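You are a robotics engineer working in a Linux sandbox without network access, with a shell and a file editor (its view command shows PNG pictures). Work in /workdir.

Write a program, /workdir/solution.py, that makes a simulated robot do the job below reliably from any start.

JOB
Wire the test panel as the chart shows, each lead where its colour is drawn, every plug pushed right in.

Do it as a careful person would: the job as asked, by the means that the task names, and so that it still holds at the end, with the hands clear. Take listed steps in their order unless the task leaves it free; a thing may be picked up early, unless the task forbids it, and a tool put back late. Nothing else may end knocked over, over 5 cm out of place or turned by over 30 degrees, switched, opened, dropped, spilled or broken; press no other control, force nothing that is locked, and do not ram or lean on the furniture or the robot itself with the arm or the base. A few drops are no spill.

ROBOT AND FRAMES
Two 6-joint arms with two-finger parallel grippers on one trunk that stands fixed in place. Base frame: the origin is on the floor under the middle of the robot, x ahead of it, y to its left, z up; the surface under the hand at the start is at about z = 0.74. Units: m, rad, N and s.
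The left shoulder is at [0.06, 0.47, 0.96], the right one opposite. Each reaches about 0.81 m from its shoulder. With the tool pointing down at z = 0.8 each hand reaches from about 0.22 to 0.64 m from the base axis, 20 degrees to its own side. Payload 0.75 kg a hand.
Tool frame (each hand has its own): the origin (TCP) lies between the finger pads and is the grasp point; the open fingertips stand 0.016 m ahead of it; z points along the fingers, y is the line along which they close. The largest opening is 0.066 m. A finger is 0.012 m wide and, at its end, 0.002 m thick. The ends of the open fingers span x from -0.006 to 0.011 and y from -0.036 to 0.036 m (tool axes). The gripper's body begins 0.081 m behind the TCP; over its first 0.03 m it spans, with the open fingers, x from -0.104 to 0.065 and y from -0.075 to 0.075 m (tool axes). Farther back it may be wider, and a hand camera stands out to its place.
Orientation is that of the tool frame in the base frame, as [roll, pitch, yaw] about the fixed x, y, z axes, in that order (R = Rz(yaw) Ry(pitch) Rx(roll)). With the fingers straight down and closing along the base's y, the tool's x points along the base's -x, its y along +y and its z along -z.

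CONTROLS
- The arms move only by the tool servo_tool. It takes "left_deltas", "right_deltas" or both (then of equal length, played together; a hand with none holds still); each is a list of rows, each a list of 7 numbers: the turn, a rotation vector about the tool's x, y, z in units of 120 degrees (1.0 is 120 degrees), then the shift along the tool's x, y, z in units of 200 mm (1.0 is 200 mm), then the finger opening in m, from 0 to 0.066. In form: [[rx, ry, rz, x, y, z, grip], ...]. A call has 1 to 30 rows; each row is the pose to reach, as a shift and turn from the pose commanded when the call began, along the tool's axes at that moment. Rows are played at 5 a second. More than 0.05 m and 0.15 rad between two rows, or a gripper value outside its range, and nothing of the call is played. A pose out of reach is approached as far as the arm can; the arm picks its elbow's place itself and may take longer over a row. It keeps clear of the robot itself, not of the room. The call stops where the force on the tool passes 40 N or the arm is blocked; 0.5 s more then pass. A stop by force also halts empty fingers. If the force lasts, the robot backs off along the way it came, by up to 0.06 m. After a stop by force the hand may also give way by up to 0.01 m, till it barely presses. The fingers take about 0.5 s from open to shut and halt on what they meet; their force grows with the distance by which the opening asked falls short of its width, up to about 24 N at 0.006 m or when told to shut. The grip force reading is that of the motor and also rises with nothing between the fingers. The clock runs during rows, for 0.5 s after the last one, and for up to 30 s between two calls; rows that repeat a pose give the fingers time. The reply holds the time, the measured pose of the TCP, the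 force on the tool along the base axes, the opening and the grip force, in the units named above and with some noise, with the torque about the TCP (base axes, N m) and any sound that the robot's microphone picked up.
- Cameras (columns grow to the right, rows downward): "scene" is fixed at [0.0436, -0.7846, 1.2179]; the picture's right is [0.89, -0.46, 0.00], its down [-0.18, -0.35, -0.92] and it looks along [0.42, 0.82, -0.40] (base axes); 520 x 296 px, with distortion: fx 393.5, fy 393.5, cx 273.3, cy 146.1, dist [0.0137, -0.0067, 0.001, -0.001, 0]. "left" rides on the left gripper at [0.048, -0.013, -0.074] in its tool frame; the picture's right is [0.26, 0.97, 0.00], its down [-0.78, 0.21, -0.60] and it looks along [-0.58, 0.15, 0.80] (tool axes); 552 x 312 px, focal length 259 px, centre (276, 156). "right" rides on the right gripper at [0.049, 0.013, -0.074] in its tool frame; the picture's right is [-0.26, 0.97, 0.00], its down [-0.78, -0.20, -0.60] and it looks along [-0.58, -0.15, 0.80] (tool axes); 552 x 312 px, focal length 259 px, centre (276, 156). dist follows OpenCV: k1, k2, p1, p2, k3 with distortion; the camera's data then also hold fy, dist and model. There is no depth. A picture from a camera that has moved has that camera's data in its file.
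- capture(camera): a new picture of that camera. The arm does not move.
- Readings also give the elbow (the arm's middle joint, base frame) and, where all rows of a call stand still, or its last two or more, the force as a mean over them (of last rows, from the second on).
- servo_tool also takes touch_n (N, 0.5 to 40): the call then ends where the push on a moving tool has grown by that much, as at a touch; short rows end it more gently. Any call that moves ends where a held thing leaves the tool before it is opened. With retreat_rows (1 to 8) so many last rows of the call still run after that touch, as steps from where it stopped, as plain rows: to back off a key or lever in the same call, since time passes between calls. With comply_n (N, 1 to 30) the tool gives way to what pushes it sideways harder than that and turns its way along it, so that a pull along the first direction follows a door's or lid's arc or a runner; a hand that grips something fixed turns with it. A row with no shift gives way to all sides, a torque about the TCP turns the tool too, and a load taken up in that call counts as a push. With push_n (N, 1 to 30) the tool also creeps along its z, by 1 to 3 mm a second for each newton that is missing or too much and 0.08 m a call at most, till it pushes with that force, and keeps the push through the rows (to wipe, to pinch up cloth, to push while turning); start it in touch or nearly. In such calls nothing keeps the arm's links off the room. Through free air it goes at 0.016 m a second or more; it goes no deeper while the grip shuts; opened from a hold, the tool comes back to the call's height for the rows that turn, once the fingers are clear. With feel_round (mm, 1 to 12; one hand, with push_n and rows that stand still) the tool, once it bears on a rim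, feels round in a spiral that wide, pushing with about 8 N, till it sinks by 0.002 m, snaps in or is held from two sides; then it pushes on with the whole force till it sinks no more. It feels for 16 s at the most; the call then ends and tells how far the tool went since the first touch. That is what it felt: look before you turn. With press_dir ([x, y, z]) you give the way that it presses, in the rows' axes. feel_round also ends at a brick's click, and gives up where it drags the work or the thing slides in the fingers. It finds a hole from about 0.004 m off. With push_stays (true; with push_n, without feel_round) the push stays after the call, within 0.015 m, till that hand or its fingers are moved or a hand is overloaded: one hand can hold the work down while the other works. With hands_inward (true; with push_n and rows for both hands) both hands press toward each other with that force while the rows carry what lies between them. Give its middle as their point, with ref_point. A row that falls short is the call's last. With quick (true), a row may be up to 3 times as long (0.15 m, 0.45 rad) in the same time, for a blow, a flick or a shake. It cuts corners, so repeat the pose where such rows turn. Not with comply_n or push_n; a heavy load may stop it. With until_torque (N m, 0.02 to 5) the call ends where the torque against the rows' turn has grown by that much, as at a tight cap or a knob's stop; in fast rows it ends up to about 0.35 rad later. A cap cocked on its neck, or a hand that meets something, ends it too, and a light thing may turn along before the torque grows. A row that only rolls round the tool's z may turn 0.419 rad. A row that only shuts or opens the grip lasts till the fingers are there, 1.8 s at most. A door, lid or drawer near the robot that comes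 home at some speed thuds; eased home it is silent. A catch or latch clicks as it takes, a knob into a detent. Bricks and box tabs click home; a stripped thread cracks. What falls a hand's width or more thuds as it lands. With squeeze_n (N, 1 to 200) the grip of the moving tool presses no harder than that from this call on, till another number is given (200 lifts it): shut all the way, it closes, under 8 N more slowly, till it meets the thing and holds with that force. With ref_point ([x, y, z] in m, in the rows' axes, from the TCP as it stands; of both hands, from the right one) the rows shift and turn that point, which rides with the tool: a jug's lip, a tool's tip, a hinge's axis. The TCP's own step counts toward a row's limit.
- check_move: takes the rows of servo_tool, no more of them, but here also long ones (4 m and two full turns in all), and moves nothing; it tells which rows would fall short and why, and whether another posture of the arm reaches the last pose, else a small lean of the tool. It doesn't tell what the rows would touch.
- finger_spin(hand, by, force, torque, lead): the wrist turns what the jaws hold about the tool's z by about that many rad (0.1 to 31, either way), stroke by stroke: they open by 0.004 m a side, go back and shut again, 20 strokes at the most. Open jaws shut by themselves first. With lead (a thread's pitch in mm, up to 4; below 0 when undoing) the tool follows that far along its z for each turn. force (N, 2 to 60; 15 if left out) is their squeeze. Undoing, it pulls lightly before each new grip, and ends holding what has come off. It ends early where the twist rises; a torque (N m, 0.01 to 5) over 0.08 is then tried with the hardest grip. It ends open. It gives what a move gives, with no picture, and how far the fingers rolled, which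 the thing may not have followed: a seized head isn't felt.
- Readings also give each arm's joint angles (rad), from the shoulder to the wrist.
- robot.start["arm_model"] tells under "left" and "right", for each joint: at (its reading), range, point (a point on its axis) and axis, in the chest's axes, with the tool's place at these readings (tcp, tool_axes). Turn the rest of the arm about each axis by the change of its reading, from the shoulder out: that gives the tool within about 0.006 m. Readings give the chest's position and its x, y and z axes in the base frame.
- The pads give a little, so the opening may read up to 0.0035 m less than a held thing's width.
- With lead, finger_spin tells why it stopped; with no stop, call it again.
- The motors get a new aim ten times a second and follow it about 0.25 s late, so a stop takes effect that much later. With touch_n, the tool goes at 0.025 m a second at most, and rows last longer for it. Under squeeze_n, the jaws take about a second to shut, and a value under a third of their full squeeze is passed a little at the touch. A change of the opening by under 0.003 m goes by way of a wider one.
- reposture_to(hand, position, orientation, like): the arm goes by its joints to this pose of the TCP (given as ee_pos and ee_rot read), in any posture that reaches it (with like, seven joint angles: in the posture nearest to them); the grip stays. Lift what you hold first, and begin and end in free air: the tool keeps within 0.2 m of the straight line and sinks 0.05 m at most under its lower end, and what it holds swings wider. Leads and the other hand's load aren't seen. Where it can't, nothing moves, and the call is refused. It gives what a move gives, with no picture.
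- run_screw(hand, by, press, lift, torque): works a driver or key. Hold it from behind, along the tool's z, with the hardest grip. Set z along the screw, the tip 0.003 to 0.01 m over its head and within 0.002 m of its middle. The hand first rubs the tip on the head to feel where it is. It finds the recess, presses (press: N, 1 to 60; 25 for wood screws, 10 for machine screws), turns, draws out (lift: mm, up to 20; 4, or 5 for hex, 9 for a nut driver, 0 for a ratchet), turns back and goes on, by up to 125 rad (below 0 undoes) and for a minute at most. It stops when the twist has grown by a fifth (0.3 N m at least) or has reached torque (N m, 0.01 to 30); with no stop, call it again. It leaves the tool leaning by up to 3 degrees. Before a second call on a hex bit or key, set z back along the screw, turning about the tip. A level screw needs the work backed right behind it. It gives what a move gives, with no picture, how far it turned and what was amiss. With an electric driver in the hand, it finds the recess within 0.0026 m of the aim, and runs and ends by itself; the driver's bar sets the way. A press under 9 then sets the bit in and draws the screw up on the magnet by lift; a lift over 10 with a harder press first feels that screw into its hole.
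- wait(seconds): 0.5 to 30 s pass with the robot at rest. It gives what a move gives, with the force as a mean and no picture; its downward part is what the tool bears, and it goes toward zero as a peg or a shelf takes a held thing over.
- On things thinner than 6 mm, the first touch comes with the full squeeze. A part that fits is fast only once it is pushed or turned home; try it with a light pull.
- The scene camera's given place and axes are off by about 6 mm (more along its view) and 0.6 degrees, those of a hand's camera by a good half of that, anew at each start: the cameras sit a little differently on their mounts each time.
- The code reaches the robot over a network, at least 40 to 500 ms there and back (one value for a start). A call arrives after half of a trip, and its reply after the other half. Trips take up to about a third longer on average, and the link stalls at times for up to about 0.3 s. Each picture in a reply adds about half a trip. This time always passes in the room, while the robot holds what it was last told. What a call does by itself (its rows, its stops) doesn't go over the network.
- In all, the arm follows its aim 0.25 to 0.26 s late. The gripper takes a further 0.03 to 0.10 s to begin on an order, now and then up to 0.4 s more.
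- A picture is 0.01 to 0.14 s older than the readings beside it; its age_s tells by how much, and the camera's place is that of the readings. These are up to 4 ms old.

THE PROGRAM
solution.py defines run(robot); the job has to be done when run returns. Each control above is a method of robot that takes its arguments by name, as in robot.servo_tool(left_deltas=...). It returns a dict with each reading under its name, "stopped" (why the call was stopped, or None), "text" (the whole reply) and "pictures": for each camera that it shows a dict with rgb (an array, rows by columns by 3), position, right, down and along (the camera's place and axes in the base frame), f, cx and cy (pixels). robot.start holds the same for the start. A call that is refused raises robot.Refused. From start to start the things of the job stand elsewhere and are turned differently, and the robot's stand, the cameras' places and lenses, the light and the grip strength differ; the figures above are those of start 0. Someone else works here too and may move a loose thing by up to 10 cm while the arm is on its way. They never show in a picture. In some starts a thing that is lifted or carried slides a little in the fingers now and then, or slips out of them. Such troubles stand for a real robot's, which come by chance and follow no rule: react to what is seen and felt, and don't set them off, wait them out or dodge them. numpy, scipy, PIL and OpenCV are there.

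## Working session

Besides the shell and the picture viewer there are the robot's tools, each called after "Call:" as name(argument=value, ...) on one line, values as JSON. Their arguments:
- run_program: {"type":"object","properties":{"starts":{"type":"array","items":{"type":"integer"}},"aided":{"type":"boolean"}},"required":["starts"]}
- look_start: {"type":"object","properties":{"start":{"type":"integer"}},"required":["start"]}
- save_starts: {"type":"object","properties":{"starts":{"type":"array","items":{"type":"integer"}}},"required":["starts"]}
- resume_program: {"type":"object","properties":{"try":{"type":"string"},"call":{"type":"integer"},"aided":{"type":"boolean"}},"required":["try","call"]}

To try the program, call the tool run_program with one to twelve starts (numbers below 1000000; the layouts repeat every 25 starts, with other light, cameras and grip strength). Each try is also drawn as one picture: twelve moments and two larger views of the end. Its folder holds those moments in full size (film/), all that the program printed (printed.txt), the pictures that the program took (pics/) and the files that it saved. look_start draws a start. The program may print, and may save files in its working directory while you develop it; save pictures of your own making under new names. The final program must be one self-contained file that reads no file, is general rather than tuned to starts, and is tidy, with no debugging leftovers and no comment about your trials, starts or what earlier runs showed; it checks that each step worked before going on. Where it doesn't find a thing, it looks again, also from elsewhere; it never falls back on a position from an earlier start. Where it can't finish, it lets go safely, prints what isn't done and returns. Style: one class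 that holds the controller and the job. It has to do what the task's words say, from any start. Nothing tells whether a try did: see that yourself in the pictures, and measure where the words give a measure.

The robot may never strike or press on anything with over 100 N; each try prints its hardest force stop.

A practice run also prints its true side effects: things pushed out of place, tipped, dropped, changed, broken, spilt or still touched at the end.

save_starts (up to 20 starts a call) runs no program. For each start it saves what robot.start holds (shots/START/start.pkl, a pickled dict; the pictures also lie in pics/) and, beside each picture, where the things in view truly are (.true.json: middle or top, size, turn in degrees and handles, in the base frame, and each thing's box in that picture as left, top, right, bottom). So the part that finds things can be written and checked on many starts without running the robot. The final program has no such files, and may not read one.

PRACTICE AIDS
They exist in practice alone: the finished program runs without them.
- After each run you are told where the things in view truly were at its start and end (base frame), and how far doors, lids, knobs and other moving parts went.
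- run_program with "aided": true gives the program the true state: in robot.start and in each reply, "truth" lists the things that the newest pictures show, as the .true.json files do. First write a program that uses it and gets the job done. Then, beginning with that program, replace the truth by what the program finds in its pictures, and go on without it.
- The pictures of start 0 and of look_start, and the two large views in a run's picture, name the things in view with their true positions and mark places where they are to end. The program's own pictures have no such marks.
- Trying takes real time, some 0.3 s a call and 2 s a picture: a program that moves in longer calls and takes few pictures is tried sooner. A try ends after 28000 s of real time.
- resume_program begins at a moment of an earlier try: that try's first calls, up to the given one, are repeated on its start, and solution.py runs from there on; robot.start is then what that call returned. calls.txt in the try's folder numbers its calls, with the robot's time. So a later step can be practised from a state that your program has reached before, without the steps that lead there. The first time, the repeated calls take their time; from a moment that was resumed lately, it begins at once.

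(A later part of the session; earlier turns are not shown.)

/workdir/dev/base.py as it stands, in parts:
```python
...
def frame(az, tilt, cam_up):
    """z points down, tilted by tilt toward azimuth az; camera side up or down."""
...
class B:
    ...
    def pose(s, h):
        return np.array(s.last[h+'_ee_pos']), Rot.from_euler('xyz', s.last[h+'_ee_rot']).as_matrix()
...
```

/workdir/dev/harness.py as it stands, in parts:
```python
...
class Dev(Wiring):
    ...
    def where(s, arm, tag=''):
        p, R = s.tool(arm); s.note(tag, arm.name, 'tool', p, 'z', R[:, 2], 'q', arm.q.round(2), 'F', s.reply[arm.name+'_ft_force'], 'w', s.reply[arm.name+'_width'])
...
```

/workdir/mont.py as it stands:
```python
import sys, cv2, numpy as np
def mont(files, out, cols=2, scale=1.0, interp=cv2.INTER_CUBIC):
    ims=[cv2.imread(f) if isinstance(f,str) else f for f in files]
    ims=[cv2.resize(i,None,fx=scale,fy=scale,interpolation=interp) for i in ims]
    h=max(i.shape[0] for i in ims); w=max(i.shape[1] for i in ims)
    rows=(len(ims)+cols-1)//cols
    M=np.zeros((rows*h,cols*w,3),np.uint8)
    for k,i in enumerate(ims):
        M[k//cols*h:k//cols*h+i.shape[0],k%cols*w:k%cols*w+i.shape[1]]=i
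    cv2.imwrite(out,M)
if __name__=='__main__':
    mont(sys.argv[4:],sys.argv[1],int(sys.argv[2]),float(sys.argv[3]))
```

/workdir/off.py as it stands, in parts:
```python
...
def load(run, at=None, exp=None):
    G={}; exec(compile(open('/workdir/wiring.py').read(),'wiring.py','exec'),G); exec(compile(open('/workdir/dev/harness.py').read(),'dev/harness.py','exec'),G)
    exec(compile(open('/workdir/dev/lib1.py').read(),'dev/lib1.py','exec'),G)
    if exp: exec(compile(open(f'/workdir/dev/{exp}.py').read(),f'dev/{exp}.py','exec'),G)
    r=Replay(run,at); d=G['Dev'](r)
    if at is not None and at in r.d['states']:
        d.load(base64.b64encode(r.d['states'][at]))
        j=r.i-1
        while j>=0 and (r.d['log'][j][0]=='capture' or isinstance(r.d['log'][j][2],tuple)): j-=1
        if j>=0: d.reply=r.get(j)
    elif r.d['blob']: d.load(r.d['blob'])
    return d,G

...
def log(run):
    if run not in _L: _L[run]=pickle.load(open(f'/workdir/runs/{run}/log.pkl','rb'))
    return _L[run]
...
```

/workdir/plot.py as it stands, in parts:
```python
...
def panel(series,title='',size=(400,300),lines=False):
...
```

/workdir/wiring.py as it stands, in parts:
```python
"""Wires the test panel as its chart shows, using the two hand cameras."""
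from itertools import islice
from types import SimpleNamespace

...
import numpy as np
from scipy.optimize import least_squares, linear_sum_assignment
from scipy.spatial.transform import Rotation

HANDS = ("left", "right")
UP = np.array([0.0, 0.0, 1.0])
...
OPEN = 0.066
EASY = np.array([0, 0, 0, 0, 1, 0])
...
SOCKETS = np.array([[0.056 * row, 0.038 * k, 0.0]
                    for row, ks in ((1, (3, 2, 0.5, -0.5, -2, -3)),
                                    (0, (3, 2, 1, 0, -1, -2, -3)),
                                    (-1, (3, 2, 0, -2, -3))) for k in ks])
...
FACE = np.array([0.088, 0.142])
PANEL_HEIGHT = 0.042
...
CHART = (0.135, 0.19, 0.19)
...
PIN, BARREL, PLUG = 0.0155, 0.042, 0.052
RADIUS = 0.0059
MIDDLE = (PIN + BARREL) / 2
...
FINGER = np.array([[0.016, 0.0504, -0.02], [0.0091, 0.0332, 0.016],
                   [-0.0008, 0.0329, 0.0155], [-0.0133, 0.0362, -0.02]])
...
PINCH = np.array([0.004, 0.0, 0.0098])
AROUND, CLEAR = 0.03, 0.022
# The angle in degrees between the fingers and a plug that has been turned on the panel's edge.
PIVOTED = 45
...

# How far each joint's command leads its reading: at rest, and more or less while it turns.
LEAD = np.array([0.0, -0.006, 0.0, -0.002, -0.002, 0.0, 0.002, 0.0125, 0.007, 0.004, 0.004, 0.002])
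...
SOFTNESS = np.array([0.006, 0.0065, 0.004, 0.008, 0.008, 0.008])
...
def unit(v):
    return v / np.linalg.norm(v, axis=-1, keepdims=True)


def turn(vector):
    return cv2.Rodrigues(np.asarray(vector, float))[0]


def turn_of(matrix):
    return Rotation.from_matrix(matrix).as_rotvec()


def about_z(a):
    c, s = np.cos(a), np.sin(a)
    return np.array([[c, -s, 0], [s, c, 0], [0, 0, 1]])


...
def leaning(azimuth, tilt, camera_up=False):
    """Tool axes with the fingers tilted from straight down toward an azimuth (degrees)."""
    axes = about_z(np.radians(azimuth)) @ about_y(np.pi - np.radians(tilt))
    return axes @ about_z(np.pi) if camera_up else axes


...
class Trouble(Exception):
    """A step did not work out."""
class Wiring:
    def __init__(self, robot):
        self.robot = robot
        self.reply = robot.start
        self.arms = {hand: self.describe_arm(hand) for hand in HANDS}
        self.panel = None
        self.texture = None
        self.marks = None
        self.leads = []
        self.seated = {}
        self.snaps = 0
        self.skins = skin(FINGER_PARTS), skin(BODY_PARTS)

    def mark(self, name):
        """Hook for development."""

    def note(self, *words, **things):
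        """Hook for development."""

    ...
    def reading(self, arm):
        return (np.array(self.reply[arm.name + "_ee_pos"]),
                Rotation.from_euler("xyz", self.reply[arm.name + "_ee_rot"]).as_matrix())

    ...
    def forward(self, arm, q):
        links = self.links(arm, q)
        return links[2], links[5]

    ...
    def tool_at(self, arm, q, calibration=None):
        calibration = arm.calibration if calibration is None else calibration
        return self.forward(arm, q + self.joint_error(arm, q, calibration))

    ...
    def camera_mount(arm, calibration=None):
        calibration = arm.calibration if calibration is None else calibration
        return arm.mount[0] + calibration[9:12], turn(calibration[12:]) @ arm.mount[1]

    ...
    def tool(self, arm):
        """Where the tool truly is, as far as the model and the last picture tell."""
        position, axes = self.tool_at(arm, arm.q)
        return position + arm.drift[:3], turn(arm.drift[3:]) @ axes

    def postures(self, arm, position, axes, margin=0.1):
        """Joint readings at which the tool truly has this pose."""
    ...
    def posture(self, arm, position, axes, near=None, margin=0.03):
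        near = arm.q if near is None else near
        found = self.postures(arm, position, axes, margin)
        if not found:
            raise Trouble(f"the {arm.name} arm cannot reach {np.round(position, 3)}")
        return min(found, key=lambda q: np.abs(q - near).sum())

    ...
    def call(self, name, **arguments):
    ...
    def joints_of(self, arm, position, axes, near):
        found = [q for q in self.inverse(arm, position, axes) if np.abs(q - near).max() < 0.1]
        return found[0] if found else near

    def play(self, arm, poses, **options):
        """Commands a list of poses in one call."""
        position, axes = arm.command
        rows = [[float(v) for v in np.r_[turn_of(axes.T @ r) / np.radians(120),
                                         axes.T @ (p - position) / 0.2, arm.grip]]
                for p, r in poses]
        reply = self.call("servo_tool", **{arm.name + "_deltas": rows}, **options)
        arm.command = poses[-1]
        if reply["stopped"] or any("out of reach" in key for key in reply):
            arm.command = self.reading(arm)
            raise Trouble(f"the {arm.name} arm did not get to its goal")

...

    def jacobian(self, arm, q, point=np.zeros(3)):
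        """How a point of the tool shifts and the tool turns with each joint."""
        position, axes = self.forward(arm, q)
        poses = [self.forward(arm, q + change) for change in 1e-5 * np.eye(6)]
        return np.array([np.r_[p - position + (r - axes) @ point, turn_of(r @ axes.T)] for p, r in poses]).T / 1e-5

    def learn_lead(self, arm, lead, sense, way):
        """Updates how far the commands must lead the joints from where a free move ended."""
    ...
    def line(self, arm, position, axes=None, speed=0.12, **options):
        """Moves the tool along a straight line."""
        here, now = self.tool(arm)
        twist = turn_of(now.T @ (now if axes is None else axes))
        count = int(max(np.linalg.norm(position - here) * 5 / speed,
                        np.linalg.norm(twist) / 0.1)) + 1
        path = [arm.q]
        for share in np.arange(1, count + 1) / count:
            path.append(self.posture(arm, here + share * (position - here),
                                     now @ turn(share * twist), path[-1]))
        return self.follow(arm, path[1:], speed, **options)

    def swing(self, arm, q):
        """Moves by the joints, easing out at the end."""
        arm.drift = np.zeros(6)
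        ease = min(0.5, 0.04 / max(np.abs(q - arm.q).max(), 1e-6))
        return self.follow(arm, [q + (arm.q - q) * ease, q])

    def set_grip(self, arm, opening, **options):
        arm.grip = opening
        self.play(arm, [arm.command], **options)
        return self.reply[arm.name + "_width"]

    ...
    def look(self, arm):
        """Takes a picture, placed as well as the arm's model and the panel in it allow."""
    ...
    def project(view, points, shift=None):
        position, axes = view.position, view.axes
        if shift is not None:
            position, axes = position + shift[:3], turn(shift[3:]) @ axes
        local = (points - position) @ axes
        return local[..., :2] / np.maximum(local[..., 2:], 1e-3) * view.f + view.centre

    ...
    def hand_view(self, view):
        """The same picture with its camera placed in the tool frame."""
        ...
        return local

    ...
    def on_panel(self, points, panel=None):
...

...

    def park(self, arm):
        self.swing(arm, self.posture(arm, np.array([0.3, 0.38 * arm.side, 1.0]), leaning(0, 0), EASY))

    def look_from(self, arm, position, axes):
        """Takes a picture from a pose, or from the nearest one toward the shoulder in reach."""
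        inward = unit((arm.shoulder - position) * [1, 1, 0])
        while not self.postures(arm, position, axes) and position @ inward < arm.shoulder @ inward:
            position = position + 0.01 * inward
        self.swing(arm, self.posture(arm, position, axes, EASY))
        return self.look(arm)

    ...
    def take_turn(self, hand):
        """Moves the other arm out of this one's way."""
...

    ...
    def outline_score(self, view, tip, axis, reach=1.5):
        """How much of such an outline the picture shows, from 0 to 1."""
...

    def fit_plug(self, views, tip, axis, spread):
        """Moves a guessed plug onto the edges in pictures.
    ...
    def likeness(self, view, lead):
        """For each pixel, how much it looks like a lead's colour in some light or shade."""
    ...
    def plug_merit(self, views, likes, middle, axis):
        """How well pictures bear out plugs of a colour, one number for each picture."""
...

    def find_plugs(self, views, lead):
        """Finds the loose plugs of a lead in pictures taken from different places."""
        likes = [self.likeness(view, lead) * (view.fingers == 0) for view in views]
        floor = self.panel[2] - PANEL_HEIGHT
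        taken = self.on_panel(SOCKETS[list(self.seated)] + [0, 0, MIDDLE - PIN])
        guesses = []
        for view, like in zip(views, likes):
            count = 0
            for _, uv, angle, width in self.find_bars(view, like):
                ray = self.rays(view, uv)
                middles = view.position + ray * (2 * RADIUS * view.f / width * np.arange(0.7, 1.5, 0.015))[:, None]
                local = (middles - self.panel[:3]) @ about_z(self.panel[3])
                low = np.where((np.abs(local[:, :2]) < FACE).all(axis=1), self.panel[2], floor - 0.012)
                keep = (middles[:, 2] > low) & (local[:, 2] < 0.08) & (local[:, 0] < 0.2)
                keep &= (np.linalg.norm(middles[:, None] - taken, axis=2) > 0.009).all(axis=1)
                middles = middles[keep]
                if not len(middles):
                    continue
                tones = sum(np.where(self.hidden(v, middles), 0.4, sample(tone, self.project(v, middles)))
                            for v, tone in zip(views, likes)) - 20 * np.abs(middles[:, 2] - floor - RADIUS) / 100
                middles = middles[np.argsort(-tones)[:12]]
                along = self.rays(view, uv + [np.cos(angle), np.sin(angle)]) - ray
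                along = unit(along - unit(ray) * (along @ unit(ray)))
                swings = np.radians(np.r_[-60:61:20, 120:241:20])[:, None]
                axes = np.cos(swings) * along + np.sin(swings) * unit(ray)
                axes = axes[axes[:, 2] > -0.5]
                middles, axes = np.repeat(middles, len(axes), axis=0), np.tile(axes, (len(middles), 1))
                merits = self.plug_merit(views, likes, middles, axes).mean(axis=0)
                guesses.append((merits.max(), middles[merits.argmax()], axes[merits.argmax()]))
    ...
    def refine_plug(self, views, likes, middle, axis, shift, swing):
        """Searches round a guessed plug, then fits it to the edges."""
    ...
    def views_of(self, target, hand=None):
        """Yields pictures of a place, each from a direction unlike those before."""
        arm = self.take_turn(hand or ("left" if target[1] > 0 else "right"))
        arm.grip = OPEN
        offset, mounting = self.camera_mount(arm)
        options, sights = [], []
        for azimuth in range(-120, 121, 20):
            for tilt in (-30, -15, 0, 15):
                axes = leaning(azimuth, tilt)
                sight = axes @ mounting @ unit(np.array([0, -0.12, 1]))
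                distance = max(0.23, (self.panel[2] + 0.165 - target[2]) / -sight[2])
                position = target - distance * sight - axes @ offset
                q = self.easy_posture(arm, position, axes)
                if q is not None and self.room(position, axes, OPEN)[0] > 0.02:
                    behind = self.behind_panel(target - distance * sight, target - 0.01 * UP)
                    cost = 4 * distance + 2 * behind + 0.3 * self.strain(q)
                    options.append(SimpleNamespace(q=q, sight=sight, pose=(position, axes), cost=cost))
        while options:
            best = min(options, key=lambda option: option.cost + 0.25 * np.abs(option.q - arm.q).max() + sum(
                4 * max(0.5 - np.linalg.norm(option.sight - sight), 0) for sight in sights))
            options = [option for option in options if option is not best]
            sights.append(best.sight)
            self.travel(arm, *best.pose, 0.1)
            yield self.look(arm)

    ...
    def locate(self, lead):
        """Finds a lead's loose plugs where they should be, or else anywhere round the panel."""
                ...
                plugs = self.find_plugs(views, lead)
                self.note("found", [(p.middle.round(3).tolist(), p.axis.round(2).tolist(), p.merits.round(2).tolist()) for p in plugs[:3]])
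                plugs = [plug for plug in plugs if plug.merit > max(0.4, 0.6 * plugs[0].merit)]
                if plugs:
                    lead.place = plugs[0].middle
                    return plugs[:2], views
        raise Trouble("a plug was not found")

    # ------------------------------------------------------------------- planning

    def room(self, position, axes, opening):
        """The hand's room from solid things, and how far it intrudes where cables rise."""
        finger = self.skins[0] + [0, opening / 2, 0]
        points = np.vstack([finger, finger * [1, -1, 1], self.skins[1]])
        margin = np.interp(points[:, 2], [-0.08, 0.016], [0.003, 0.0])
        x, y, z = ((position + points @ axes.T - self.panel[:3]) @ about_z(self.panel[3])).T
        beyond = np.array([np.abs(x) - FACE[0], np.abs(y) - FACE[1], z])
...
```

```bash
cd /workdir && cp wiring.py dev/wiring_033.py && cat > t.py <<'E'
s=open('wiring.py').read()
def rep(a,b,n=1):
    global s
    assert s.count(a)>=1,a
    if n: assert s.count(a)==n,(s.count(a),a)
    s=s.replace(a,b)
def between(a,b,new):
    global s
    i=s.index(a); j=len(s) if b is None else s.index(b,i); s=s[:i]+new+s[j:]
rep("from scipy.optimize import least_squares, linear_sum_assignment\n","from scipy.optimize import least_squares\nfrom scipy.spatial import cKDTree\n")
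rep("from itertools import islice\n","from itertools import islice, product\n")
between("# The angle in degrees between the fingers and a plug that has been turned","# How far each joint's command leads",'''# The angle in degrees between the fingers and a hanging plug at which its cable clears the hand.
HANGING = 48
# Where on its pin a plug is held for the other hand to take it.
PIN_HOLD = 0.005
# The height over the panel's face at which the hands clear the cables.
ABOVE = 0.15
# How far apart the rear ends of a lead's plugs may be held.
SPAN = 0.22

''')
rep("        self.snaps = 0\n","        self.snaps = 0\n        self.random = np.random.default_rng(0)\n")
between("    def play(self, arm, poses, **options):","    def jacobian(self",'''    def other(self, arm):
        return next(other for other in self.arms.values() if other is not arm)

    def play(self, poses, **options):
        """Commands lists of poses, given by hand, in one call."""
        arms = [self.arms[hand] for hand in poses]
        for arm in arms:
            position, axes = arm.command
            options[arm.name + "_deltas"] = [
                [float(v) for v in np.r_[turn_of(axes.T @ r) / np.radians(120),
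                                         axes.T @ (p - position) / 0.2, arm.grip]]
                for p, r in poses[arm.name]]
        reply = self.call("servo_tool", **options)
        for arm in arms:
            arm.command = self.reading(arm) if reply["stopped"] else poses[arm.name][-1]
        short = [arm for arm in arms if any(arm.name in key and "out of reach" in key for key in reply)]
        for arm in short:
            arm.command = self.reading(arm)
        if reply["stopped"] or short:
            raise Trouble("an arm did not get to its goal")

    def aims(self, arm, path, push):
        """Joint commands that lead a path by the friction and by a push downward, and the last senses."""
        sense, moved_to, aims = np.zeros(6), arm.q, [self.joints_of(arm, *arm.command, arm.q)]
        for q in path:
            moving = np.abs(q - moved_to) > 8e-4
            sense, moved_to = np.where(moving, np.sign(q - moved_to), sense), np.where(moving, q, moved_to)
            aims.append(q + arm.lead[:6] + sense * arm.lead[6:])
            if push:
                aims[-1] -= push * SOFTNESS * self.jacobian(arm, q, PINCH)[2]
        return np.array(aims), sense

    def rows_needed(self, arm, first, last, speed):
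        for count in range(1, 200):
            part = [self.forward(arm, q) for q in np.linspace(first, last, count + 1)]
            if all(np.linalg.norm(a[0] - b[0]) < min(0.045, speed / 5 + 0.012)
                   and np.trace(a[1].T @ b[1]) > 1 + 2 * np.cos(0.14) for a, b in zip(part, part[1:])):
                break
        return count

    def follow(self, paths, speed=0.2, hold=0, push=None):
        """Moves through equally many joint readings for each hand given, and learns from free moves."""
        arms = [self.arms[hand] for hand in paths]
        starts = [arm.q for arm in arms]
        aims, senses = zip(*(self.aims(arm, paths[arm.name], push) for arm in arms))
        rows = []
        for first, last in zip(np.stack(aims, axis=1), np.stack(aims, axis=1)[1:]):
            count = max(self.rows_needed(arm, a, b, speed) for arm, a, b in zip(arms, first, last))
            rows += list(np.linspace(first, last, count + 1)[1:])
        rows += [rows[-1]] * hold
        for part in np.array_split(rows, (len(rows) + 27) // 28):
            self.play({arm.name: [self.forward(arm, q) for q in part[:, k]] for k, arm in enumerate(arms)})
        if push is None:
            for arm, aim, sense, start in zip(arms, aims, senses, starts):
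                self.learn_lead(arm, aim[-1] - arm.q, sense, np.abs(arm.q - start))

''')
rep("        return self.follow(arm, path[1:], speed, **options)","        self.follow({arm.name: path[1:]}, speed, **options)")
rep("        return self.follow(arm, [q + (arm.q - q) * ease, q])","        self.follow({arm.name: [q + (arm.q - q) * ease, q]})")
rep("self.play(arm, [arm.command], **options)","self.play({arm.name: [arm.command]}, **options)")
between("    def park(self, arm):","    def look_from(self",'''    def park(self, arm):
        q = self.posture(arm, np.array([0.3, 0.38 * arm.side, 1.0]), leaning(0, 0), EASY)
        if self.texture is None:
            self.swing(arm, q)
        else:
            self.travel({arm.name: q})

''')
rep('''    def find_plugs(self, views, lead):
        """Finds the loose plugs of a lead in pictures taken from different places."""''','''    def find_plugs(self, views, lead, near=None):
        """Finds a lead's plugs, lying loose or else near a place, in pictures from different places."""''')
rep('''                keep &= (np.linalg''','''                if near is not None:
                    keep = np.linalg.norm(middles - near, axis=1) < 0.1
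                keep &= (np.linalg''')
rep('''                            for v, tone in zip(views, likes)) - 20 * np.abs(middles[:, 2] - floor - RADIUS) / 100
''','''                            for v, tone in zip(views, likes)) - 0.2 * np.abs(middles[:, 2] - floor - RADIUS)
''')
rep("            self.travel(arm, *best.pose, 0.1)\n","            self.travel({arm.name: best.q})\n")
rep("options.append(SimpleNamespace(q=q, sight=sight, pose=(position, axes), cost=cost))","options.append(SimpleNamespace(q=q, sight=sight, cost=cost))")
between("    # ------------------------------------------------------------------- planning",None,open('dev/tail.py').read())
open('wiring.py','w').write(s)
E
cat > dev/tail.py <<'E'
    # ------------------------------------------------------------------- planning

    def hand_points(self, opening):
        finger = self.skins[0] + [0, opening / 2, 0]
        return np.vstack([finger, finger * [1, -1, 1], self.skins[1]])

    def hand_tree(self, position, axes, opening):
        return cKDTree(position + self.hand_points(opening) @ axes.T)

    def gap(self, tree, position, axes, opening):
        """The distance, up to 0.06 m, of a hand from the points of the other."""
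        points = position + self.hand_points(opening)[::2] @ axes.T
        return min(tree.query(points, distance_upper_bound=0.06)[0].min(), 0.06)

    def room(self, position, axes, opening):
        """The hand's room from solid things, and how far it intrudes where cables rise."""
        points = self.hand_points(opening)
        margin = np.interp(points[:, 2], [-0.08, 0.016], [0.003, 0.0])
        points = position + points @ axes.T
        x, y, z = ((points - self.panel[:3]) @ about_z(self.panel[3])).T
        beyond = np.array([np.abs(x) - FACE[0], np.abs(y) - FACE[1], z])
        gaps = [z + PANEL_HEIGHT + 0.001,
                np.linalg.norm(np.maximum(beyond, 0), axis=0) + np.minimum(beyond.max(axis=0), 0),
                np.max([0.9 * (CHART[0] + 0.45 * z - x), np.abs(y) - CHART[1], z - CHART[2]], axis=0)]
        crowding = 0
        for number in self.seated:
            away = np.hypot(x - SOCKETS[number, 0], y - SOCKETS[number, 1])
            gaps.append(np.hypot(away, np.maximum(z - PLUG + PIN + 0.003, 0)) - RADIUS)
            crowding += np.max(np.clip(1 - away / 0.035, 0, 1) * np.clip((0.085 - z) / 0.04, 0, 1))
        return (np.min(gaps, axis=0) - margin).min(), crowding

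    def easy_posture(self, arm, position, axes):
        """The posture for a pose with the wrist bent forward, clear of its limits; or None."""
        return next((q for q in self.postures(arm, position, axes, 0.15) if q[4] > 0.22), None)

    @staticmethod
    def strain(q):
        """A cost for postures near the end of the reach or with a nearly straight wrist."""
        return 3 * max(0.9 - q[2], 0) + 3 * max(0.45 - q[4], 0) + 0.1 * abs(q[3]) + 0.05 * abs(q[5])

    @staticmethod
    def facing(arm, position, tilt, swivel=0):
        """Tool axes with the fingers leaning away from the shoulder, or by a swivel more across."""
        away = position - arm.shoulder
        return leaning(np.degrees(np.arctan2(away[1], away[0])) - arm.side * swivel, tilt)

    @staticmethod
    def grasped(angle, along=MIDDLE):
        """A plug in the tool frame, its pin turned from the fingers toward the camera by an angle."""
        axis = -np.array([np.sin(np.radians(angle)), 0, np.cos(np.radians(angle))])
        return SimpleNamespace(tip=PINCH - along * axis, axis=axis)

    @staticmethod
    def angle_of(held):
        return np.degrees(np.arctan2(-held.axis[0], -held.axis[2]))

    @staticmethod
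    def by_pin(held):
        return (PINCH - held.tip) @ held.axis < PIN - 0.004

    @staticmethod
    def upright(held, azimuth):
        """Tool axes that make a held plug vertical, with the fingers leaning toward an azimuth."""
        ahead = unit(UP - held.axis * held.axis[2])
        return about_z(np.radians(azimuth)) @ np.array([ahead, np.cross(held.axis, ahead), held.axis])

    @staticmethod
    def placed(held, position, axes):
        """A held plug in the base frame."""
        tip, axis = position + axes @ held.tip, axes @ held.axis
        return SimpleNamespace(tip=tip, axis=axis, middle=tip + MIDDLE * axis, rear=tip + PLUG * axis)

    def over(self, held, number, azimuth, height):
        """The pose that holds a plug upright with its tip at a height over a socket."""
        axes = self.upright(held, azimuth)
        return self.on_panel(SOCKETS[number]) + height * UP - axes @ held.tip, axes

    def way_in(self, arm, held, number, chance=0.0):
        """The cost and azimuth of the best way to put a held plug into a socket."""
        ways = [(np.inf, None)]
        for azimuth in range(-120, 121, 5):
            position, axes = self.over(held, number, azimuth, -PIN)
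            low = self.easy_posture(arm, position - 0.008 * UP, axes)
            if low is None or self.easy_posture(arm, position + 0.05 * UP, axes) is None:
                continue
            room, crowding = self.room(position + 0.002 * UP, axes, CLEAR)
            if room > -0.004:
                ways.append((self.strain(low) + 0.7 * crowding + 200 * max(0.002 - room, 0)
                             + abs(azimuth + 35 * arm.side) / 150 + chance * self.random.random(), azimuth))
        return min(ways, key=lambda way: way[0])

    def share_out(self, lead):
        """Decides which hand fills which socket of a lead."""
        costs = {(hand, number): self.way_in(self.arms[hand], self.grasped(HANGING), number)[0]
                 for hand in HANDS for number in lead.sockets}
        hands = min(product(HANDS, repeat=2), key=lambda hands: 1.5 * (hands[0] == hands[1]) + sum(
            min(costs[pair], 50) for pair in zip(hands, lead.sockets)))
        lead.hands = dict(zip(lead.sockets, hands))
        self.note("share", lead.hands, {k: round(float(v), 1) for k, v in costs.items()})

    def duties(self, arm, lead):
        """The free sockets of a lead that an arm is to fill, the farthest from the robot first."""
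        return sorted((number for number, hand in lead.hands.items()
                       if hand == arm.name and number not in self.seated), key=lambda n: -SOCKETS[n, 0])

    def misfit(self, arm, held, lead):
        """The cost of going on with a hold: an arm with no socket to fill must hold the pin."""
        numbers = self.duties(arm, lead)
        if not numbers or self.by_pin(held):
            return 0 if not numbers and self.by_pin(held) else np.inf
        return self.way_in(arm, held, numbers[0])[0]

    def best_grasp(self, plug, choices, tree=None, chance=0.0):
        """The best way to take a plug, among choices of an arm, a hold and a cost."""
        grasps = [SimpleNamespace(cost=np.inf)]
        across = unit(np.cross(plug.axis, [1, 0.02, 0.03] if abs(plug.axis[2]) > 0.7 else UP))
        for arm, held, cost in choices:
            angle = np.radians(self.angle_of(held))
            opening = CLEAR if self.by_pin(held) else AROUND
            for roll in np.radians(range(0, 360, 10)):
                ahead = np.sin(angle) * turn(roll * plug.axis) @ across - np.cos(angle) * plug.axis
                closing = unit(np.cross(plug.axis, ahead))
                axes = np.array([np.cross(closing, ahead), closing, ahead]).T
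                position = plug.tip - axes @ held.tip
                retreat = unit(UP - ahead) if tree is None else -ahead
                q = self.easy_posture(arm, position, axes) if ahead[2] < 0.3 else None
                if q is None or self.easy_posture(arm, position + 0.05 * retreat, axes) is None:
                    continue
                room, crowding = self.room(position + 0.002 * UP, axes, opening)
                gap = 0.06 if tree is None else self.gap(tree, position - 0.012 * ahead, axes, opening)
                if room > -0.002 and gap > 0.008:
                    total = (cost + self.strain(q) + 0.5 * crowding + 500 * max(0.001 - room, 0)
                             + 100 * max(0.02 - gap, 0) + (3 if tree is None else 0.5) * closing[2] ** 2
                             + chance * self.random.random())
                    grasps.append(SimpleNamespace(cost=total, arm=arm, held=held, plug=plug, axes=axes,
                                                  position=position, retreat=retreat, opening=opening))
        return min(grasps, key=lambda grasp: grasp.cost)

    def lookout(self, arm, number, pose):
        """A posture from which an arm sees a socket from the side while the other, at a pose, fills it."""
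        worker, socket = self.other(arm), self.on_panel(SOCKETS[number])
        tree = self.hand_tree(pose[0], pose[1], CLEAR)
        first = unit((socket - pose[0] - pose[1] @ worker.mount[0])[:2])
        offset, mounting = self.camera_mount(arm)
        plugs = self.on_panel(SOCKETS[list(self.seated)])
        options = []
        for azimuth, tilt, aside, distance in product(range(-130, 131, 10), (25, 40), (-0.35, 0.35),
                                                      (0.2, 0.24)):
            axes = leaning(azimuth, tilt)
            sight = axes @ mounting @ unit(np.array([aside, -0.3, 1]))
            position = socket - distance * sight - axes @ offset
            q = self.easy_posture(arm, position, axes)
            if q is None or position[2] < socket[2] + 0.09:
                continue
            if arm.held and np.linalg.norm(self.placed(arm.held, position, axes).rear - socket
                                           - (PLUG - PIN) * UP) > SPAN:
                continue
            line = socket + 0.015 * UP - np.linspace(0.02, 0.12, 21)[:, None] * sight
            blocked = (np.linalg.norm((line[:, None] - plugs)[..., :2], axis=2) < 0.012) \
                & (line[:, 2:] < socket[2] + 0.05)
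            options.append((self.strain(q) + 2.5 * (first @ unit(sight[:2])) ** 2 + 5 * distance
                            + 0.7 * blocked.any() + 80 * max(0.012 - tree.query(line)[0].min(), 0)
                            + 8 * max(socket[2] + ABOVE - position[2], 0), q, position, axes))
        for _, q, position, axes in sorted(options, key=lambda option: option[0]):
            if self.room(position, axes, arm.grip)[0] > 0.02 and all(
                    self.gap(tree, position - rise * UP, axes, arm.grip) > 0.035 for rise in (0, 0.04, -0.03)):
                return q
        raise Trouble("there is no room for both hands")

    def within_reach(self, arm, position, axes):
        """The posture for a pose, or for the nearest one toward the shoulder."""
        for share in np.arange(0, 0.6, 0.015):
            q = self.easy_posture(arm, position + share * (arm.shoulder - position) * [1, 1, 0], axes)
            if q is not None:
                return q
        raise Trouble(f"the {arm.name} arm cannot reach {np.round(position, 3)}")

    def shifted(self, arm, q, height, aside=0.0):
        """A posture like a given one, raised to a height and drawn toward the shoulder as need be."""
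        position, axes = self.tool_at(arm, q)
        position = np.r_[position[0], position[1] + arm.side * aside, max(position[2], height)]
        for share in np.arange(0, 0.6, 0.015):
            for other in self.postures(arm, position + share * (arm.shoulder - position) * [1, 1, 0], axes, 0.03):
                if other[4] * q[4] > 0 and np.abs(other - q).max() < 2:
                    return other
        return q

    def blend(self, arm, first, last, count):
        """Postures that turn the wrist's joints evenly while the TCP keeps to a straight line."""
        start, end = self.forward(arm, first)[0], self.forward(arm, last)[0]
        path = []
        for share in np.arange(1, count) / count:
            q = first + share * (last - first)
            for _ in range(3):
                here = self.forward(arm, q)[0]
                jacobian = np.array([self.forward(arm, q + d)[0] - here for d in 1e-4 * np.eye(6)[:3]]).T / 1e-4
                q[:3] += np.linalg.solve(jacobian.T @ jacobian + 0.001 * np.eye(3),
                                         jacobian.T @ (start + share * (end - start) - here))
                q[2] = max(q[2], 0.5)
            path.append(q)
        return path + [last]

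    def route(self, stops):
        """Paths through equally many postures for each hand given, which the hands reach together."""
        arms = [self.arms[hand] for hand in stops]
        paths = {hand: [] for hand in stops}
        firsts = [arm.q for arm in arms]
        for lasts in zip(*stops.values()):
            way = max(max(np.abs(b - a).max() / 0.11,
                          np.linalg.norm(self.forward(arm, b)[0] - self.forward(arm, a)[0]) / 0.03)
                      for arm, a, b in zip(arms, firsts, lasts))
            if way > 0.1 or not paths[arms[0].name]:
                for arm, a, b in zip(arms, firsts, lasts):
                    paths[arm.name] += self.blend(arm, a, b, int(way) + 1)
                firsts = lasts
        return paths

    def clearance(self, paths):
        """The least room that the hands have on paths, from things high up and from each other."""
        least = 0.06
        for k in range(len(next(iter(paths.values())))):
            poses = [(*self.tool_at(arm, paths[arm.name][k] if arm.name in paths else arm.q), arm.grip)
                     for arm in self.arms.values()]
            least = min([least, self.gap(self.hand_tree(*poses[0]), *poses[1]) - 0.01]
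                        + [self.room(*pose)[0] for pose in poses if pose[0][2] > self.panel[2] + 0.1])
        return least

    def travel(self, goals, height=ABOVE):
        """Takes hands up, across at a height over the panel's face, and down to postures."""
        tries = []
        for rise, aside in ((0, 0), (0.03, 0), (0, 0.025), (0.03, 0.04), (0.07, 0), (0.12, 0.02)):
            level = self.panel[2] + height + rise
            paths = self.route({hand: [self.shifted(self.arms[hand], q, level, aside)
                                       for q in (self.arms[hand].q, goal)] + [goal]
                                for hand, goal in goals.items()})
            tries.append((self.clearance(paths), paths))
            if tries[-1][0] > 0.012:
                break
        for hand in goals:
            self.arms[hand].drift = np.zeros(6)
        self.follow(max(tries, key=lambda trial: trial[0])[1])

    # ------------------------------------------------------------------- grasping

    def holds(self, arm):
        """Tells by the fingers' opening whether an arm still has its plug."""
        if arm.held:
            low, high = (0.0015, 0.006) if self.by_pin(arm.held) else (0.007, 0.0135)
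            if not low < self.reply[arm.name + "_width"] < high:
                arm.held = None
        return arm.held is not None

    def check_hold(self, arm, view, doubt=0.0):
        """Measures how the plug sits between the fingers, if it is in doubt or has shifted."""
        if not self.holds(arm):
            raise Trouble("a plug is not between the fingers")
        local, held = self.hand_view(view), arm.held
        swing = 6 + doubt
        turns, slides, depths = (grid.ravel() for grid in np.meshgrid(
            np.arange(-swing, swing + 0.1, 3), np.arange(-0.006, 0.0061, 0.0005), np.arange(-0.002, 0.0021, 0.001)))
        angles = np.radians(self.angle_of(held) + turns)
        axes = -np.c_[np.sin(angles), 0 * angles, np.cos(angles)]
        tips = (held.tip + MIDDLE * held.axis + (slides[:, None] - MIDDLE) * axes
                + depths[:, None] * np.cross(axes, [0, 1, 0]))
        best = (self.outline_score(local, tips, axes, 1.0) - 0.03 * (turns / swing) ** 2
                - 3 * np.abs(slides) - 10 * np.abs(depths)).argmax()
        fit = self.fit_plug([local], tips[best], axes[best],
                            np.diag([0.001, 0.0004, 0.001, 0.035, 0.015, 0.035]) ** 2)
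        marks = np.array([[0], [PIN], [BARREL]])
        shift = np.abs(self.project(local, fit.tip + marks * fit.axis)
                       - self.project(local, held.tip + marks * held.axis))[:, 1].max()
        self.note("hold", 1000 * fit.tip, self.angle_of(fit), fit.support, "was", 1000 * held.tip, self.angle_of(held), shift)
        if fit.support[0] > 0.2 and (doubt or shift > 3):
            arm.held = fit
        return arm.held is fit

    def take(self, grasp, lead, views):
        """Grasps a plug from a few centimetres off, looking at it again on the way."""
        arm, axes, plug = grasp.arm, grasp.axes, grasp.plug
        for distance in (0.015, 0.0, 0.0, 0.0):
            view = self.look(arm)
            likes = [self.likeness(v, lead) for v in [view] + views]
            seen = self.refine_plug([view] + views, likes, plug.middle, plug.axis, 0.004, 0.06)
            seen = self.fit_plug([view], seen.tip, seen.axis, np.diag([0.002] * 3 + [0.03] * 3) ** 2)
            merit = self.plug_merit([view], likes, seen.middle[None], seen.axis[None])[0, 0]
            position, now = self.tool(arm)
            held = SimpleNamespace(tip=now.T @ (seen.tip - position), axis=now.T @ seen.axis)
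            miss = held.tip - grasp.held.tip + (PINCH - grasp.held.tip) @ grasp.held.axis * (held.axis - grasp.held.axis)
            self.note("plug", seen.middle, seen.axis, seen.support, merit, 1000 * (seen.middle - plug.middle), "miss", 1000 * miss)
            if merit < 0.25:
                raise Trouble("a plug is not where it was seen")
            pinch = seen.tip + (PINCH - grasp.held.tip) @ grasp.held.axis * seen.axis
            turned = turn(np.cross(axes @ grasp.held.axis, seen.axis)) @ axes
            if distance and self.easy_posture(arm, pinch - turned @ PINCH, turned) is not None and self.room(
                    pinch - turned @ PINCH + 0.002 * UP, turned, grasp.opening)[0] > 0.0005:
                axes = turned
            goal = pinch - axes @ PINCH
            goal[2] += max(0, self.panel[2] - PANEL_HEIGHT - (goal + axes @ (FINGER[2] * [1, 0, 1]))[2])
            plug, views = seen, []
            if np.linalg.norm(now.T @ (goal - position) * [1, 0.5, 1]) < 0.002:
                break
            self.line(arm, goal + distance * grasp.retreat, axes, speed=0.05)
        else:
            raise Trouble("the fingers did not get round a plug")
        self.note("width", self.set_grip(arm, 0.0))
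        arm.held = SimpleNamespace(tip=held.tip * [1, 0, 1], axis=unit(held.axis * [1, 0, 1]))
        if not self.holds(arm):
            raise Trouble("the fingers missed a plug")

    def let_go(self, arm):
        """Relaxes the arm, opens the fingers a little and draws them back."""
        self.line(arm, self.tool(arm)[0] + 0.001 * UP, push=0)
        self.set_grip(arm, CLEAR)
        arm.held = None
        position, axes = self.tool(arm)
        self.line(arm, position + 0.045 * unit(0.4 * UP - axes[:, 2]), speed=0.08)

    def pick_up(self, lead):
        """Takes a lead that lies loose by one of its plugs."""
        plugs, views = self.locate(lead)
        choices = [(arm, held, min(self.misfit(arm, held, lead), 4) + abs(self.angle_of(held) - 45) / 100)
                   for arm in self.arms.values() for held in map(self.grasped, (38, 45, 52, 65, 78, 90, 105))]
        grasp = min((self.best_grasp(plug, choices, chance=0.5 * lead.mishaps) for plug in plugs),
                    key=lambda grasp: grasp.cost)
        if grasp.cost == np.inf:
            raise Trouble("a lead lies where no hand can take it")
        self.note("pick", lead.sockets, grasp.arm.name, grasp.cost, self.angle_of(grasp.held), grasp.axes[:, 2])
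        arm = self.take_turn(grasp.arm.name)
        arm.grip = grasp.opening
        self.travel({arm.name: self.easy_posture(arm, grasp.position + 0.05 * grasp.retreat, grasp.axes)})
        self.take(grasp, lead, views)
        self.line(arm, self.tool(arm)[0] + 0.03 * UP)
        self.check_hold(arm, self.look(arm), 3)

    def meeting_place(self):
        """Where a plug is held out for a hand to take: over the panel's front edge, in reach of both."""
        return np.array([np.clip(self.panel[0] - FACE[0], 0.34, 0.38), 0, self.panel[2] + 0.125])

    def beside(self, arm):
        """A posture next to the meeting place."""
        position = self.meeting_place() + [0, 0.07 * arm.side, 0.04]
        return self.within_reach(arm, position, self.facing(arm, position, 45))

    def hang(self, arm):
        """Lifts a lead by one plug till the other hangs at the meeting place."""
        other, place = self.other(arm), self.meeting_place()
        position = place + [-0.02, -0.01 * arm.side, 0.245]
        top = self.within_reach(arm, position, self.facing(arm, position, 55))
        top[5] = 0.6
        if other.held:
            self.travel({each.name: self.beside(each) for each in (arm, other)})
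            axes = self.facing(other, place, min(self.angle_of(other.held), 55))
            self.follow(self.route({
                arm.name: [self.shifted(arm, arm.q, place[2] + 0.19), top],
                other.name: [self.shifted(other, other.q, 0), self.within_reach(other, place, axes)]}))
            self.let_go(other)
        else:
            if other.side * self.tool(other)[0][1] < 0.15:
                self.park(other)
            here = self.tool(arm)[0]
            high = np.r_[min(here[0], 0.45), here[1], position[2]]
            turned = self.within_reach(arm, high, self.facing(arm, high, 55))
            turned[5] = top[5]
            self.follow(self.route({arm.name: [self.shifted(arm, arm.q, self.panel[2] + ABOVE), turned, top]}))
        return SimpleNamespace(tip=place - MIDDLE * UP, middle=place, axis=UP)

    def hold_out(self, arm, lead):
        """Holds a plug by its pin where the other hand can best take it."""
        taker, place = self.other(arm), self.meeting_place()
        anchor = self.on_panel(SOCKETS[next(n for n in lead.sockets if n in self.seated)]) + (PLUG - PIN) * UP
        way = np.linalg.norm((place - anchor)[:2])
        place = place + (anchor - place) * [1, 1, 0] * max(1 - 0.13 / way, 0)
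        options = []
        for tilt, swivel in product((45, 60, 75, 90), (-40, -20, 0, 20, 40, 60)):
            axes = self.facing(arm, place, tilt, swivel)
            position = place - axes @ (arm.held.tip + MIDDLE * arm.held.axis)
            q = self.easy_posture(arm, position, axes)
            if q is not None and self.room(position, axes, 0)[0] > 0.02:
                plug = self.placed(arm.held, position, axes)
                grasp = self.best_grasp(plug, self.wanted(taker, lead, (40,)), self.hand_tree(position, axes, 0.004))
                options.append((self.strain(q) + min(grasp.cost, 50) + 0.3 * lead.mishaps * self.random.random(),
                                q, plug))
        if not options:
            raise Trouble("there is no place to hand a plug over")
        _, q, plug = min(options, key=lambda option: option[0])
        self.travel({arm.name: q, taker.name: self.shifted(taker, self.beside(taker), 0, max(
            taker.side * place[1], 0) + 0.08)})
        return plug

    def wanted(self, arm, lead, angles):
        """The holds that an arm can go on with, as choices for a grasp."""
        holds = [self.grasped(angle) for angle in angles] if self.duties(arm, lead) \
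            else [self.grasped(85, PIN_HOLD)]
        return [(arm, held, min(self.misfit(arm, held, lead), 10)) for held in holds]

    def take_from(self, holder, lead, expected, angles):
        """Has the other hand find and take a plug that an arm holds out or lets hang."""
        arm = self.other(holder)
        choices = self.wanted(arm, lead, angles)
        tree = self.hand_tree(*self.tool(holder), self.reply[holder.name + "_width"])
        grasp = self.best_grasp(expected, choices, tree)
        if grasp.cost == np.inf:
            raise Trouble("a plug cannot be handed over")
        arm.grip, views, plugs = OPEN, [], []
        for aside, back in ((0.03, 0.1), (-0.03, 0.1), (0, 0.15)):
            q = self.within_reach(arm, expected.middle + grasp.axes @ [0.03, aside, -back - PINCH[2]], grasp.axes)
            self.travel({arm.name: q}, 0 if views else ABOVE)
            views.append(self.look(arm))
            if len(views) > 1:
                plugs = [plug for plug in self.find_plugs(views, lead, expected.middle)
                         if plug.merit > 0.3 and plug.axis @ expected.axis > 0.5]
                self.note("in air", [(p.middle.round(3).tolist(), p.axis.round(2).tolist(), p.merits.round(2).tolist()) for p in plugs[:2]])
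            if plugs:
                break
        else:
            raise Trouble("a plug was not seen in the air")
        grasp = self.best_grasp(plugs[0], choices, tree, 0.2 * lead.mishaps)
        if grasp.cost == np.inf:
            raise Trouble("a plug cannot be handed over")
        self.note("air grasp", arm.name, grasp.cost, self.angle_of(grasp.held), grasp.axes[:, 2])
        arm.grip = grasp.opening
        self.travel({arm.name: self.easy_posture(arm, grasp.position + 0.05 * grasp.retreat, grasp.axes)}, 0)
        self.take(grasp, lead, views)

    def unplug(self, lead, number):
        """Pulls a plug out again, so as to get at the other end of its lead."""
        arm, held = self.take_turn(lead.hands[number]), self.grasped(45)
        del self.seated[number]
        try:
            azimuth = self.way_in(arm, held, number, 0.2 * lead.mishaps)[1]
            arm.grip = CLEAR
            position, axes = self.over(held, number, azimuth, -PIN)
            self.travel({arm.name: self.posture(arm, position + 0.045 * unit(0.4 * UP - axes[:, 2]), axes, EASY)})
            for back in (0.015, 0, 0):
                self.look(arm)
                self.line(arm, position - back * axes[:, 2], axes, speed=0.05)
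            self.set_grip(arm, 0.0)
            arm.held = held
            self.check_hold(arm, self.look(arm), 3)
            for pull in (6, 12):
                self.line(arm, self.tool(arm)[0] + 0.022 * UP, speed=0.03, push=-pull)
                if self.tool(arm)[0][2] > position[2] + PIN:
                    return self.check_hold(arm, self.look(arm), 6)
            raise Trouble("a plug did not come out")
        except Trouble:
            self.seated[number] = lead
            self.let_go(arm)
            raise

    # ------------------------------------------------------------------ inserting

    def measure_hold(self, arm):
        """Measures how the plug sits between the fingers with both cameras."""
        views = [self.look(arm), self.look(self.other(arm))]
        self.check_hold(arm, views[0])
        if not all(view.fixed for view in views):
            return self.note("no stereo", [view.fixed for view in views])
        position, axes = self.tool(arm)
        plug = self.placed(arm.held, position, axes)
        for _ in range(2):
            plug = self.fit_plug(views, plug.tip, plug.axis, np.diag([0.002] * 3 + [0.06] * 3) ** 2)
        held = SimpleNamespace(tip=axes.T @ (plug.tip - position), axis=axes.T @ plug.axis)
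        self.note("stereo", 1000 * held.tip, self.angle_of(held), plug.support, "moved", 1000 * (held.tip - arm.held.tip))
        if plug.support.min() > 0.12:
            arm.held = held

    def tip_from(self, arm, number):
        return self.placed(arm.held, *self.tool(arm)).tip - self.on_panel(SOCKETS[number])

    def dip(self, arm, number, azimuth, offset):
        """Lines the pin up with a socket and lowers it by the shoulder alone; tells if it went in."""
        slope = self.jacobian(arm, arm.q, arm.held.tip)[:3, 1]
        height = self.tip_from(arm, number)[2]
        for tolerance in np.linspace(0.0005, 0.0012, 12):
            height = 0.009 if height < 0.0025 else min(height - 0.001, 0.007)
            position, axes = self.over(arm.held, number, azimuth, 0)
            self.line(arm, position + offset + slope * height / slope[2], axes, speed=0.05)
            tip = self.tip_from(arm, number)
            height, miss = tip[2], np.linalg.norm(tip - offset - slope * tip[2] / slope[2])
            if miss < tolerance and height < 0.0085:
                break
        self.note("hover", 1000 * tip, 1000 * miss, 1000 * tolerance)
        change = np.array([0, -(height + 0.0055) / slope[2], 0, 0, 0, 0])
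        self.follow({arm.name: [arm.q + share * change for share in (0.33, 0.66, 1)]}, hold=2, push=0)
        self.note("dip", 1000 * self.tip_from(arm, number), self.reply[arm.name + "_ft_force"])
        return self.tip_from(arm, number)[2] < -0.0027

    def push_home(self, arm, number, azimuth):
        """Pushes a plug whose pin is in the socket's mouth; tells if it snapped in."""
        snaps = self.snaps
        for depth, push in ((0.011, 0), (0.014, 3), (0.016, 7), (0.016, 11), (0.016, 14)):
            self.line(arm, *self.over(arm.held, number, azimuth, -depth), speed=0.02, push=push)
            if self.snaps == snaps and push < 10:
                self.check_hold(arm, self.look(arm))
            tip = self.tip_from(arm, number)
            self.note("push", push, 1000 * tip, self.reply[arm.name + "_ft_force"])
            if tip[2] > -0.005 or np.linalg.norm(tip[:2]) > 0.004 or (self.snaps > snaps and push > 10):
                break
        return self.snaps > snaps

    def insert(self, arm, lead, number):
        """Guides the held plug into a socket, with the other hand's camera looking on, and lets go."""
        other = self.other(arm)
        azimuth = self.way_in(arm, arm.held, number, 0.2 * lead.mishaps)[1]
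        goals = {arm.name: self.posture(arm, *self.over(arm.held, number, azimuth, 0.03), EASY),
                 other.name: self.lookout(other, number, self.over(arm.held, number, azimuth, 0))}
        self.note("insert", number, arm.name, azimuth)
        if self.tool(other)[0][2] > self.tool(arm)[0][2] + 0.15 or self.tool(arm)[0][2] > self.tool(other)[0][2] + 0.15:
            self.follow(self.route({each.name: [self.shifted(each, each.q, 0, 0.04), self.beside(each)]
                                    for each in (arm, other)}))
        self.travel(goals)
        self.check_hold(arm, self.look(arm), 3)
        for attempt in range(8):
            self.line(arm, *self.over(arm.held, number, azimuth, 0.012), speed=0.06, push=0 if attempt else None)
            self.measure_hold(arm)
            offset = 0.0009 * (attempt > 2) * np.array([np.cos(2.4 * attempt), np.sin(2.4 * attempt), 0])
            if self.dip(arm, number, azimuth, offset) and self.push_home(arm, number, azimuth):
                self.seated[number] = lead
                return self.let_go(arm)
            self.line(arm, self.tool(arm)[0] + (0.008 - self.tip_from(arm, number)[2]) * UP, speed=0.05, push=0)
        lead.regrasp = arm.name
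        raise Trouble("a plug did not go into its socket")

    # ------------------------------------------------------------------------ job

    def advance(self, lead):
        """Does the next step toward connecting a lead."""
        done = [number for number in lead.sockets if number in self.seated]
        holders = [arm for arm in self.arms.values() if self.holds(arm)]
        unfit = [arm for arm in holders
                 if lead.regrasp == arm.name or self.misfit(arm, arm.held, lead) == np.inf]
        lead.regrasp = None
        if not holders:
            self.unplug(lead, done[0]) if done else self.pick_up(lead)
        elif done and unfit:
            self.let_go(unfit[0])
        elif done and self.by_pin(holders[0].held):
            giver = holders[0]
            self.take_from(giver, lead, self.hold_out(giver, lead), (30, 40, 48))
            self.let_go(giver)
        elif not done and (unfit or len(holders) == 1):
            holder = holders[0] if len(holders) == 1 else self.other(unfit[0])
            self.take_from(holder, lead, self.hang(holder), (HANGING,))
        else:
            number, arm = min(((number, arm) for arm in holders for number in self.duties(arm, lead)),
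                              key=lambda pair: -SOCKETS[pair[0], 0])
            self.insert(arm, lead, number)

    def recover(self):
        """Opens the hands that hold nothing and lifts those that are low."""
        for arm in self.arms.values():
            try:
                if not self.holds(arm) and arm.grip < CLEAR:
                    self.set_grip(arm, CLEAR)
                position, axes = self.tool(arm)
                if position[2] < self.panel[2] + 0.06 or not arm.held:
                    self.line(arm, position + 0.04 * unit(UP - 0.5 * axes[:, 2] * (not arm.held)), push=0)
            except Trouble as trouble:
                self.note(trouble)

    def connect(self, lead):
        """Seats both plugs of a lead, taking up the work again after a mishap."""
        self.share_out(lead)
        lead.mishaps, lead.regrasp = 0, None
        for _ in range(30):
            if all(number in self.seated for number in lead.sockets) or lead.mishaps > 8:
                return
            try:
                self.advance(lead)
            except Trouble as trouble:
                self.note("TROUBLE", trouble)
                lead.mishaps += 1
                self.recover()
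            self.mark(lead.sockets)

    def order(self, lead):
        """Sorts leads from the far row to the near one, short ones first, and those in front before those aside."""
        first, second = SOCKETS[list(lead.sockets)]
        return (-max(first[0], second[0]), round(np.linalg.norm(first - second), 1),
                1 if lead.place is None else abs(lead.place[1] - self.panel[1]))
E
python t.py && python -c "import wiring" && grep -h -o "'left hand out[^']*'\|left hand out of reach[^:]*:" runs/024_start21/printed.txt | head -2; python - <<'E'
import sys; sys.path.insert(0,'/workdir')
from off import *
L=log('024_start21')
for n,a,r in L['log']:
    if not isinstance(r,tuple) and 'out of reach' in r['text']: print([k for k in r if 'reach' in k]); break
E
```

```text
left hand out of reach, approached as far as the arm can:
left hand out of reach, approached as far as the arm can:
['left hand out of reach, approached as far as the arm can']
```

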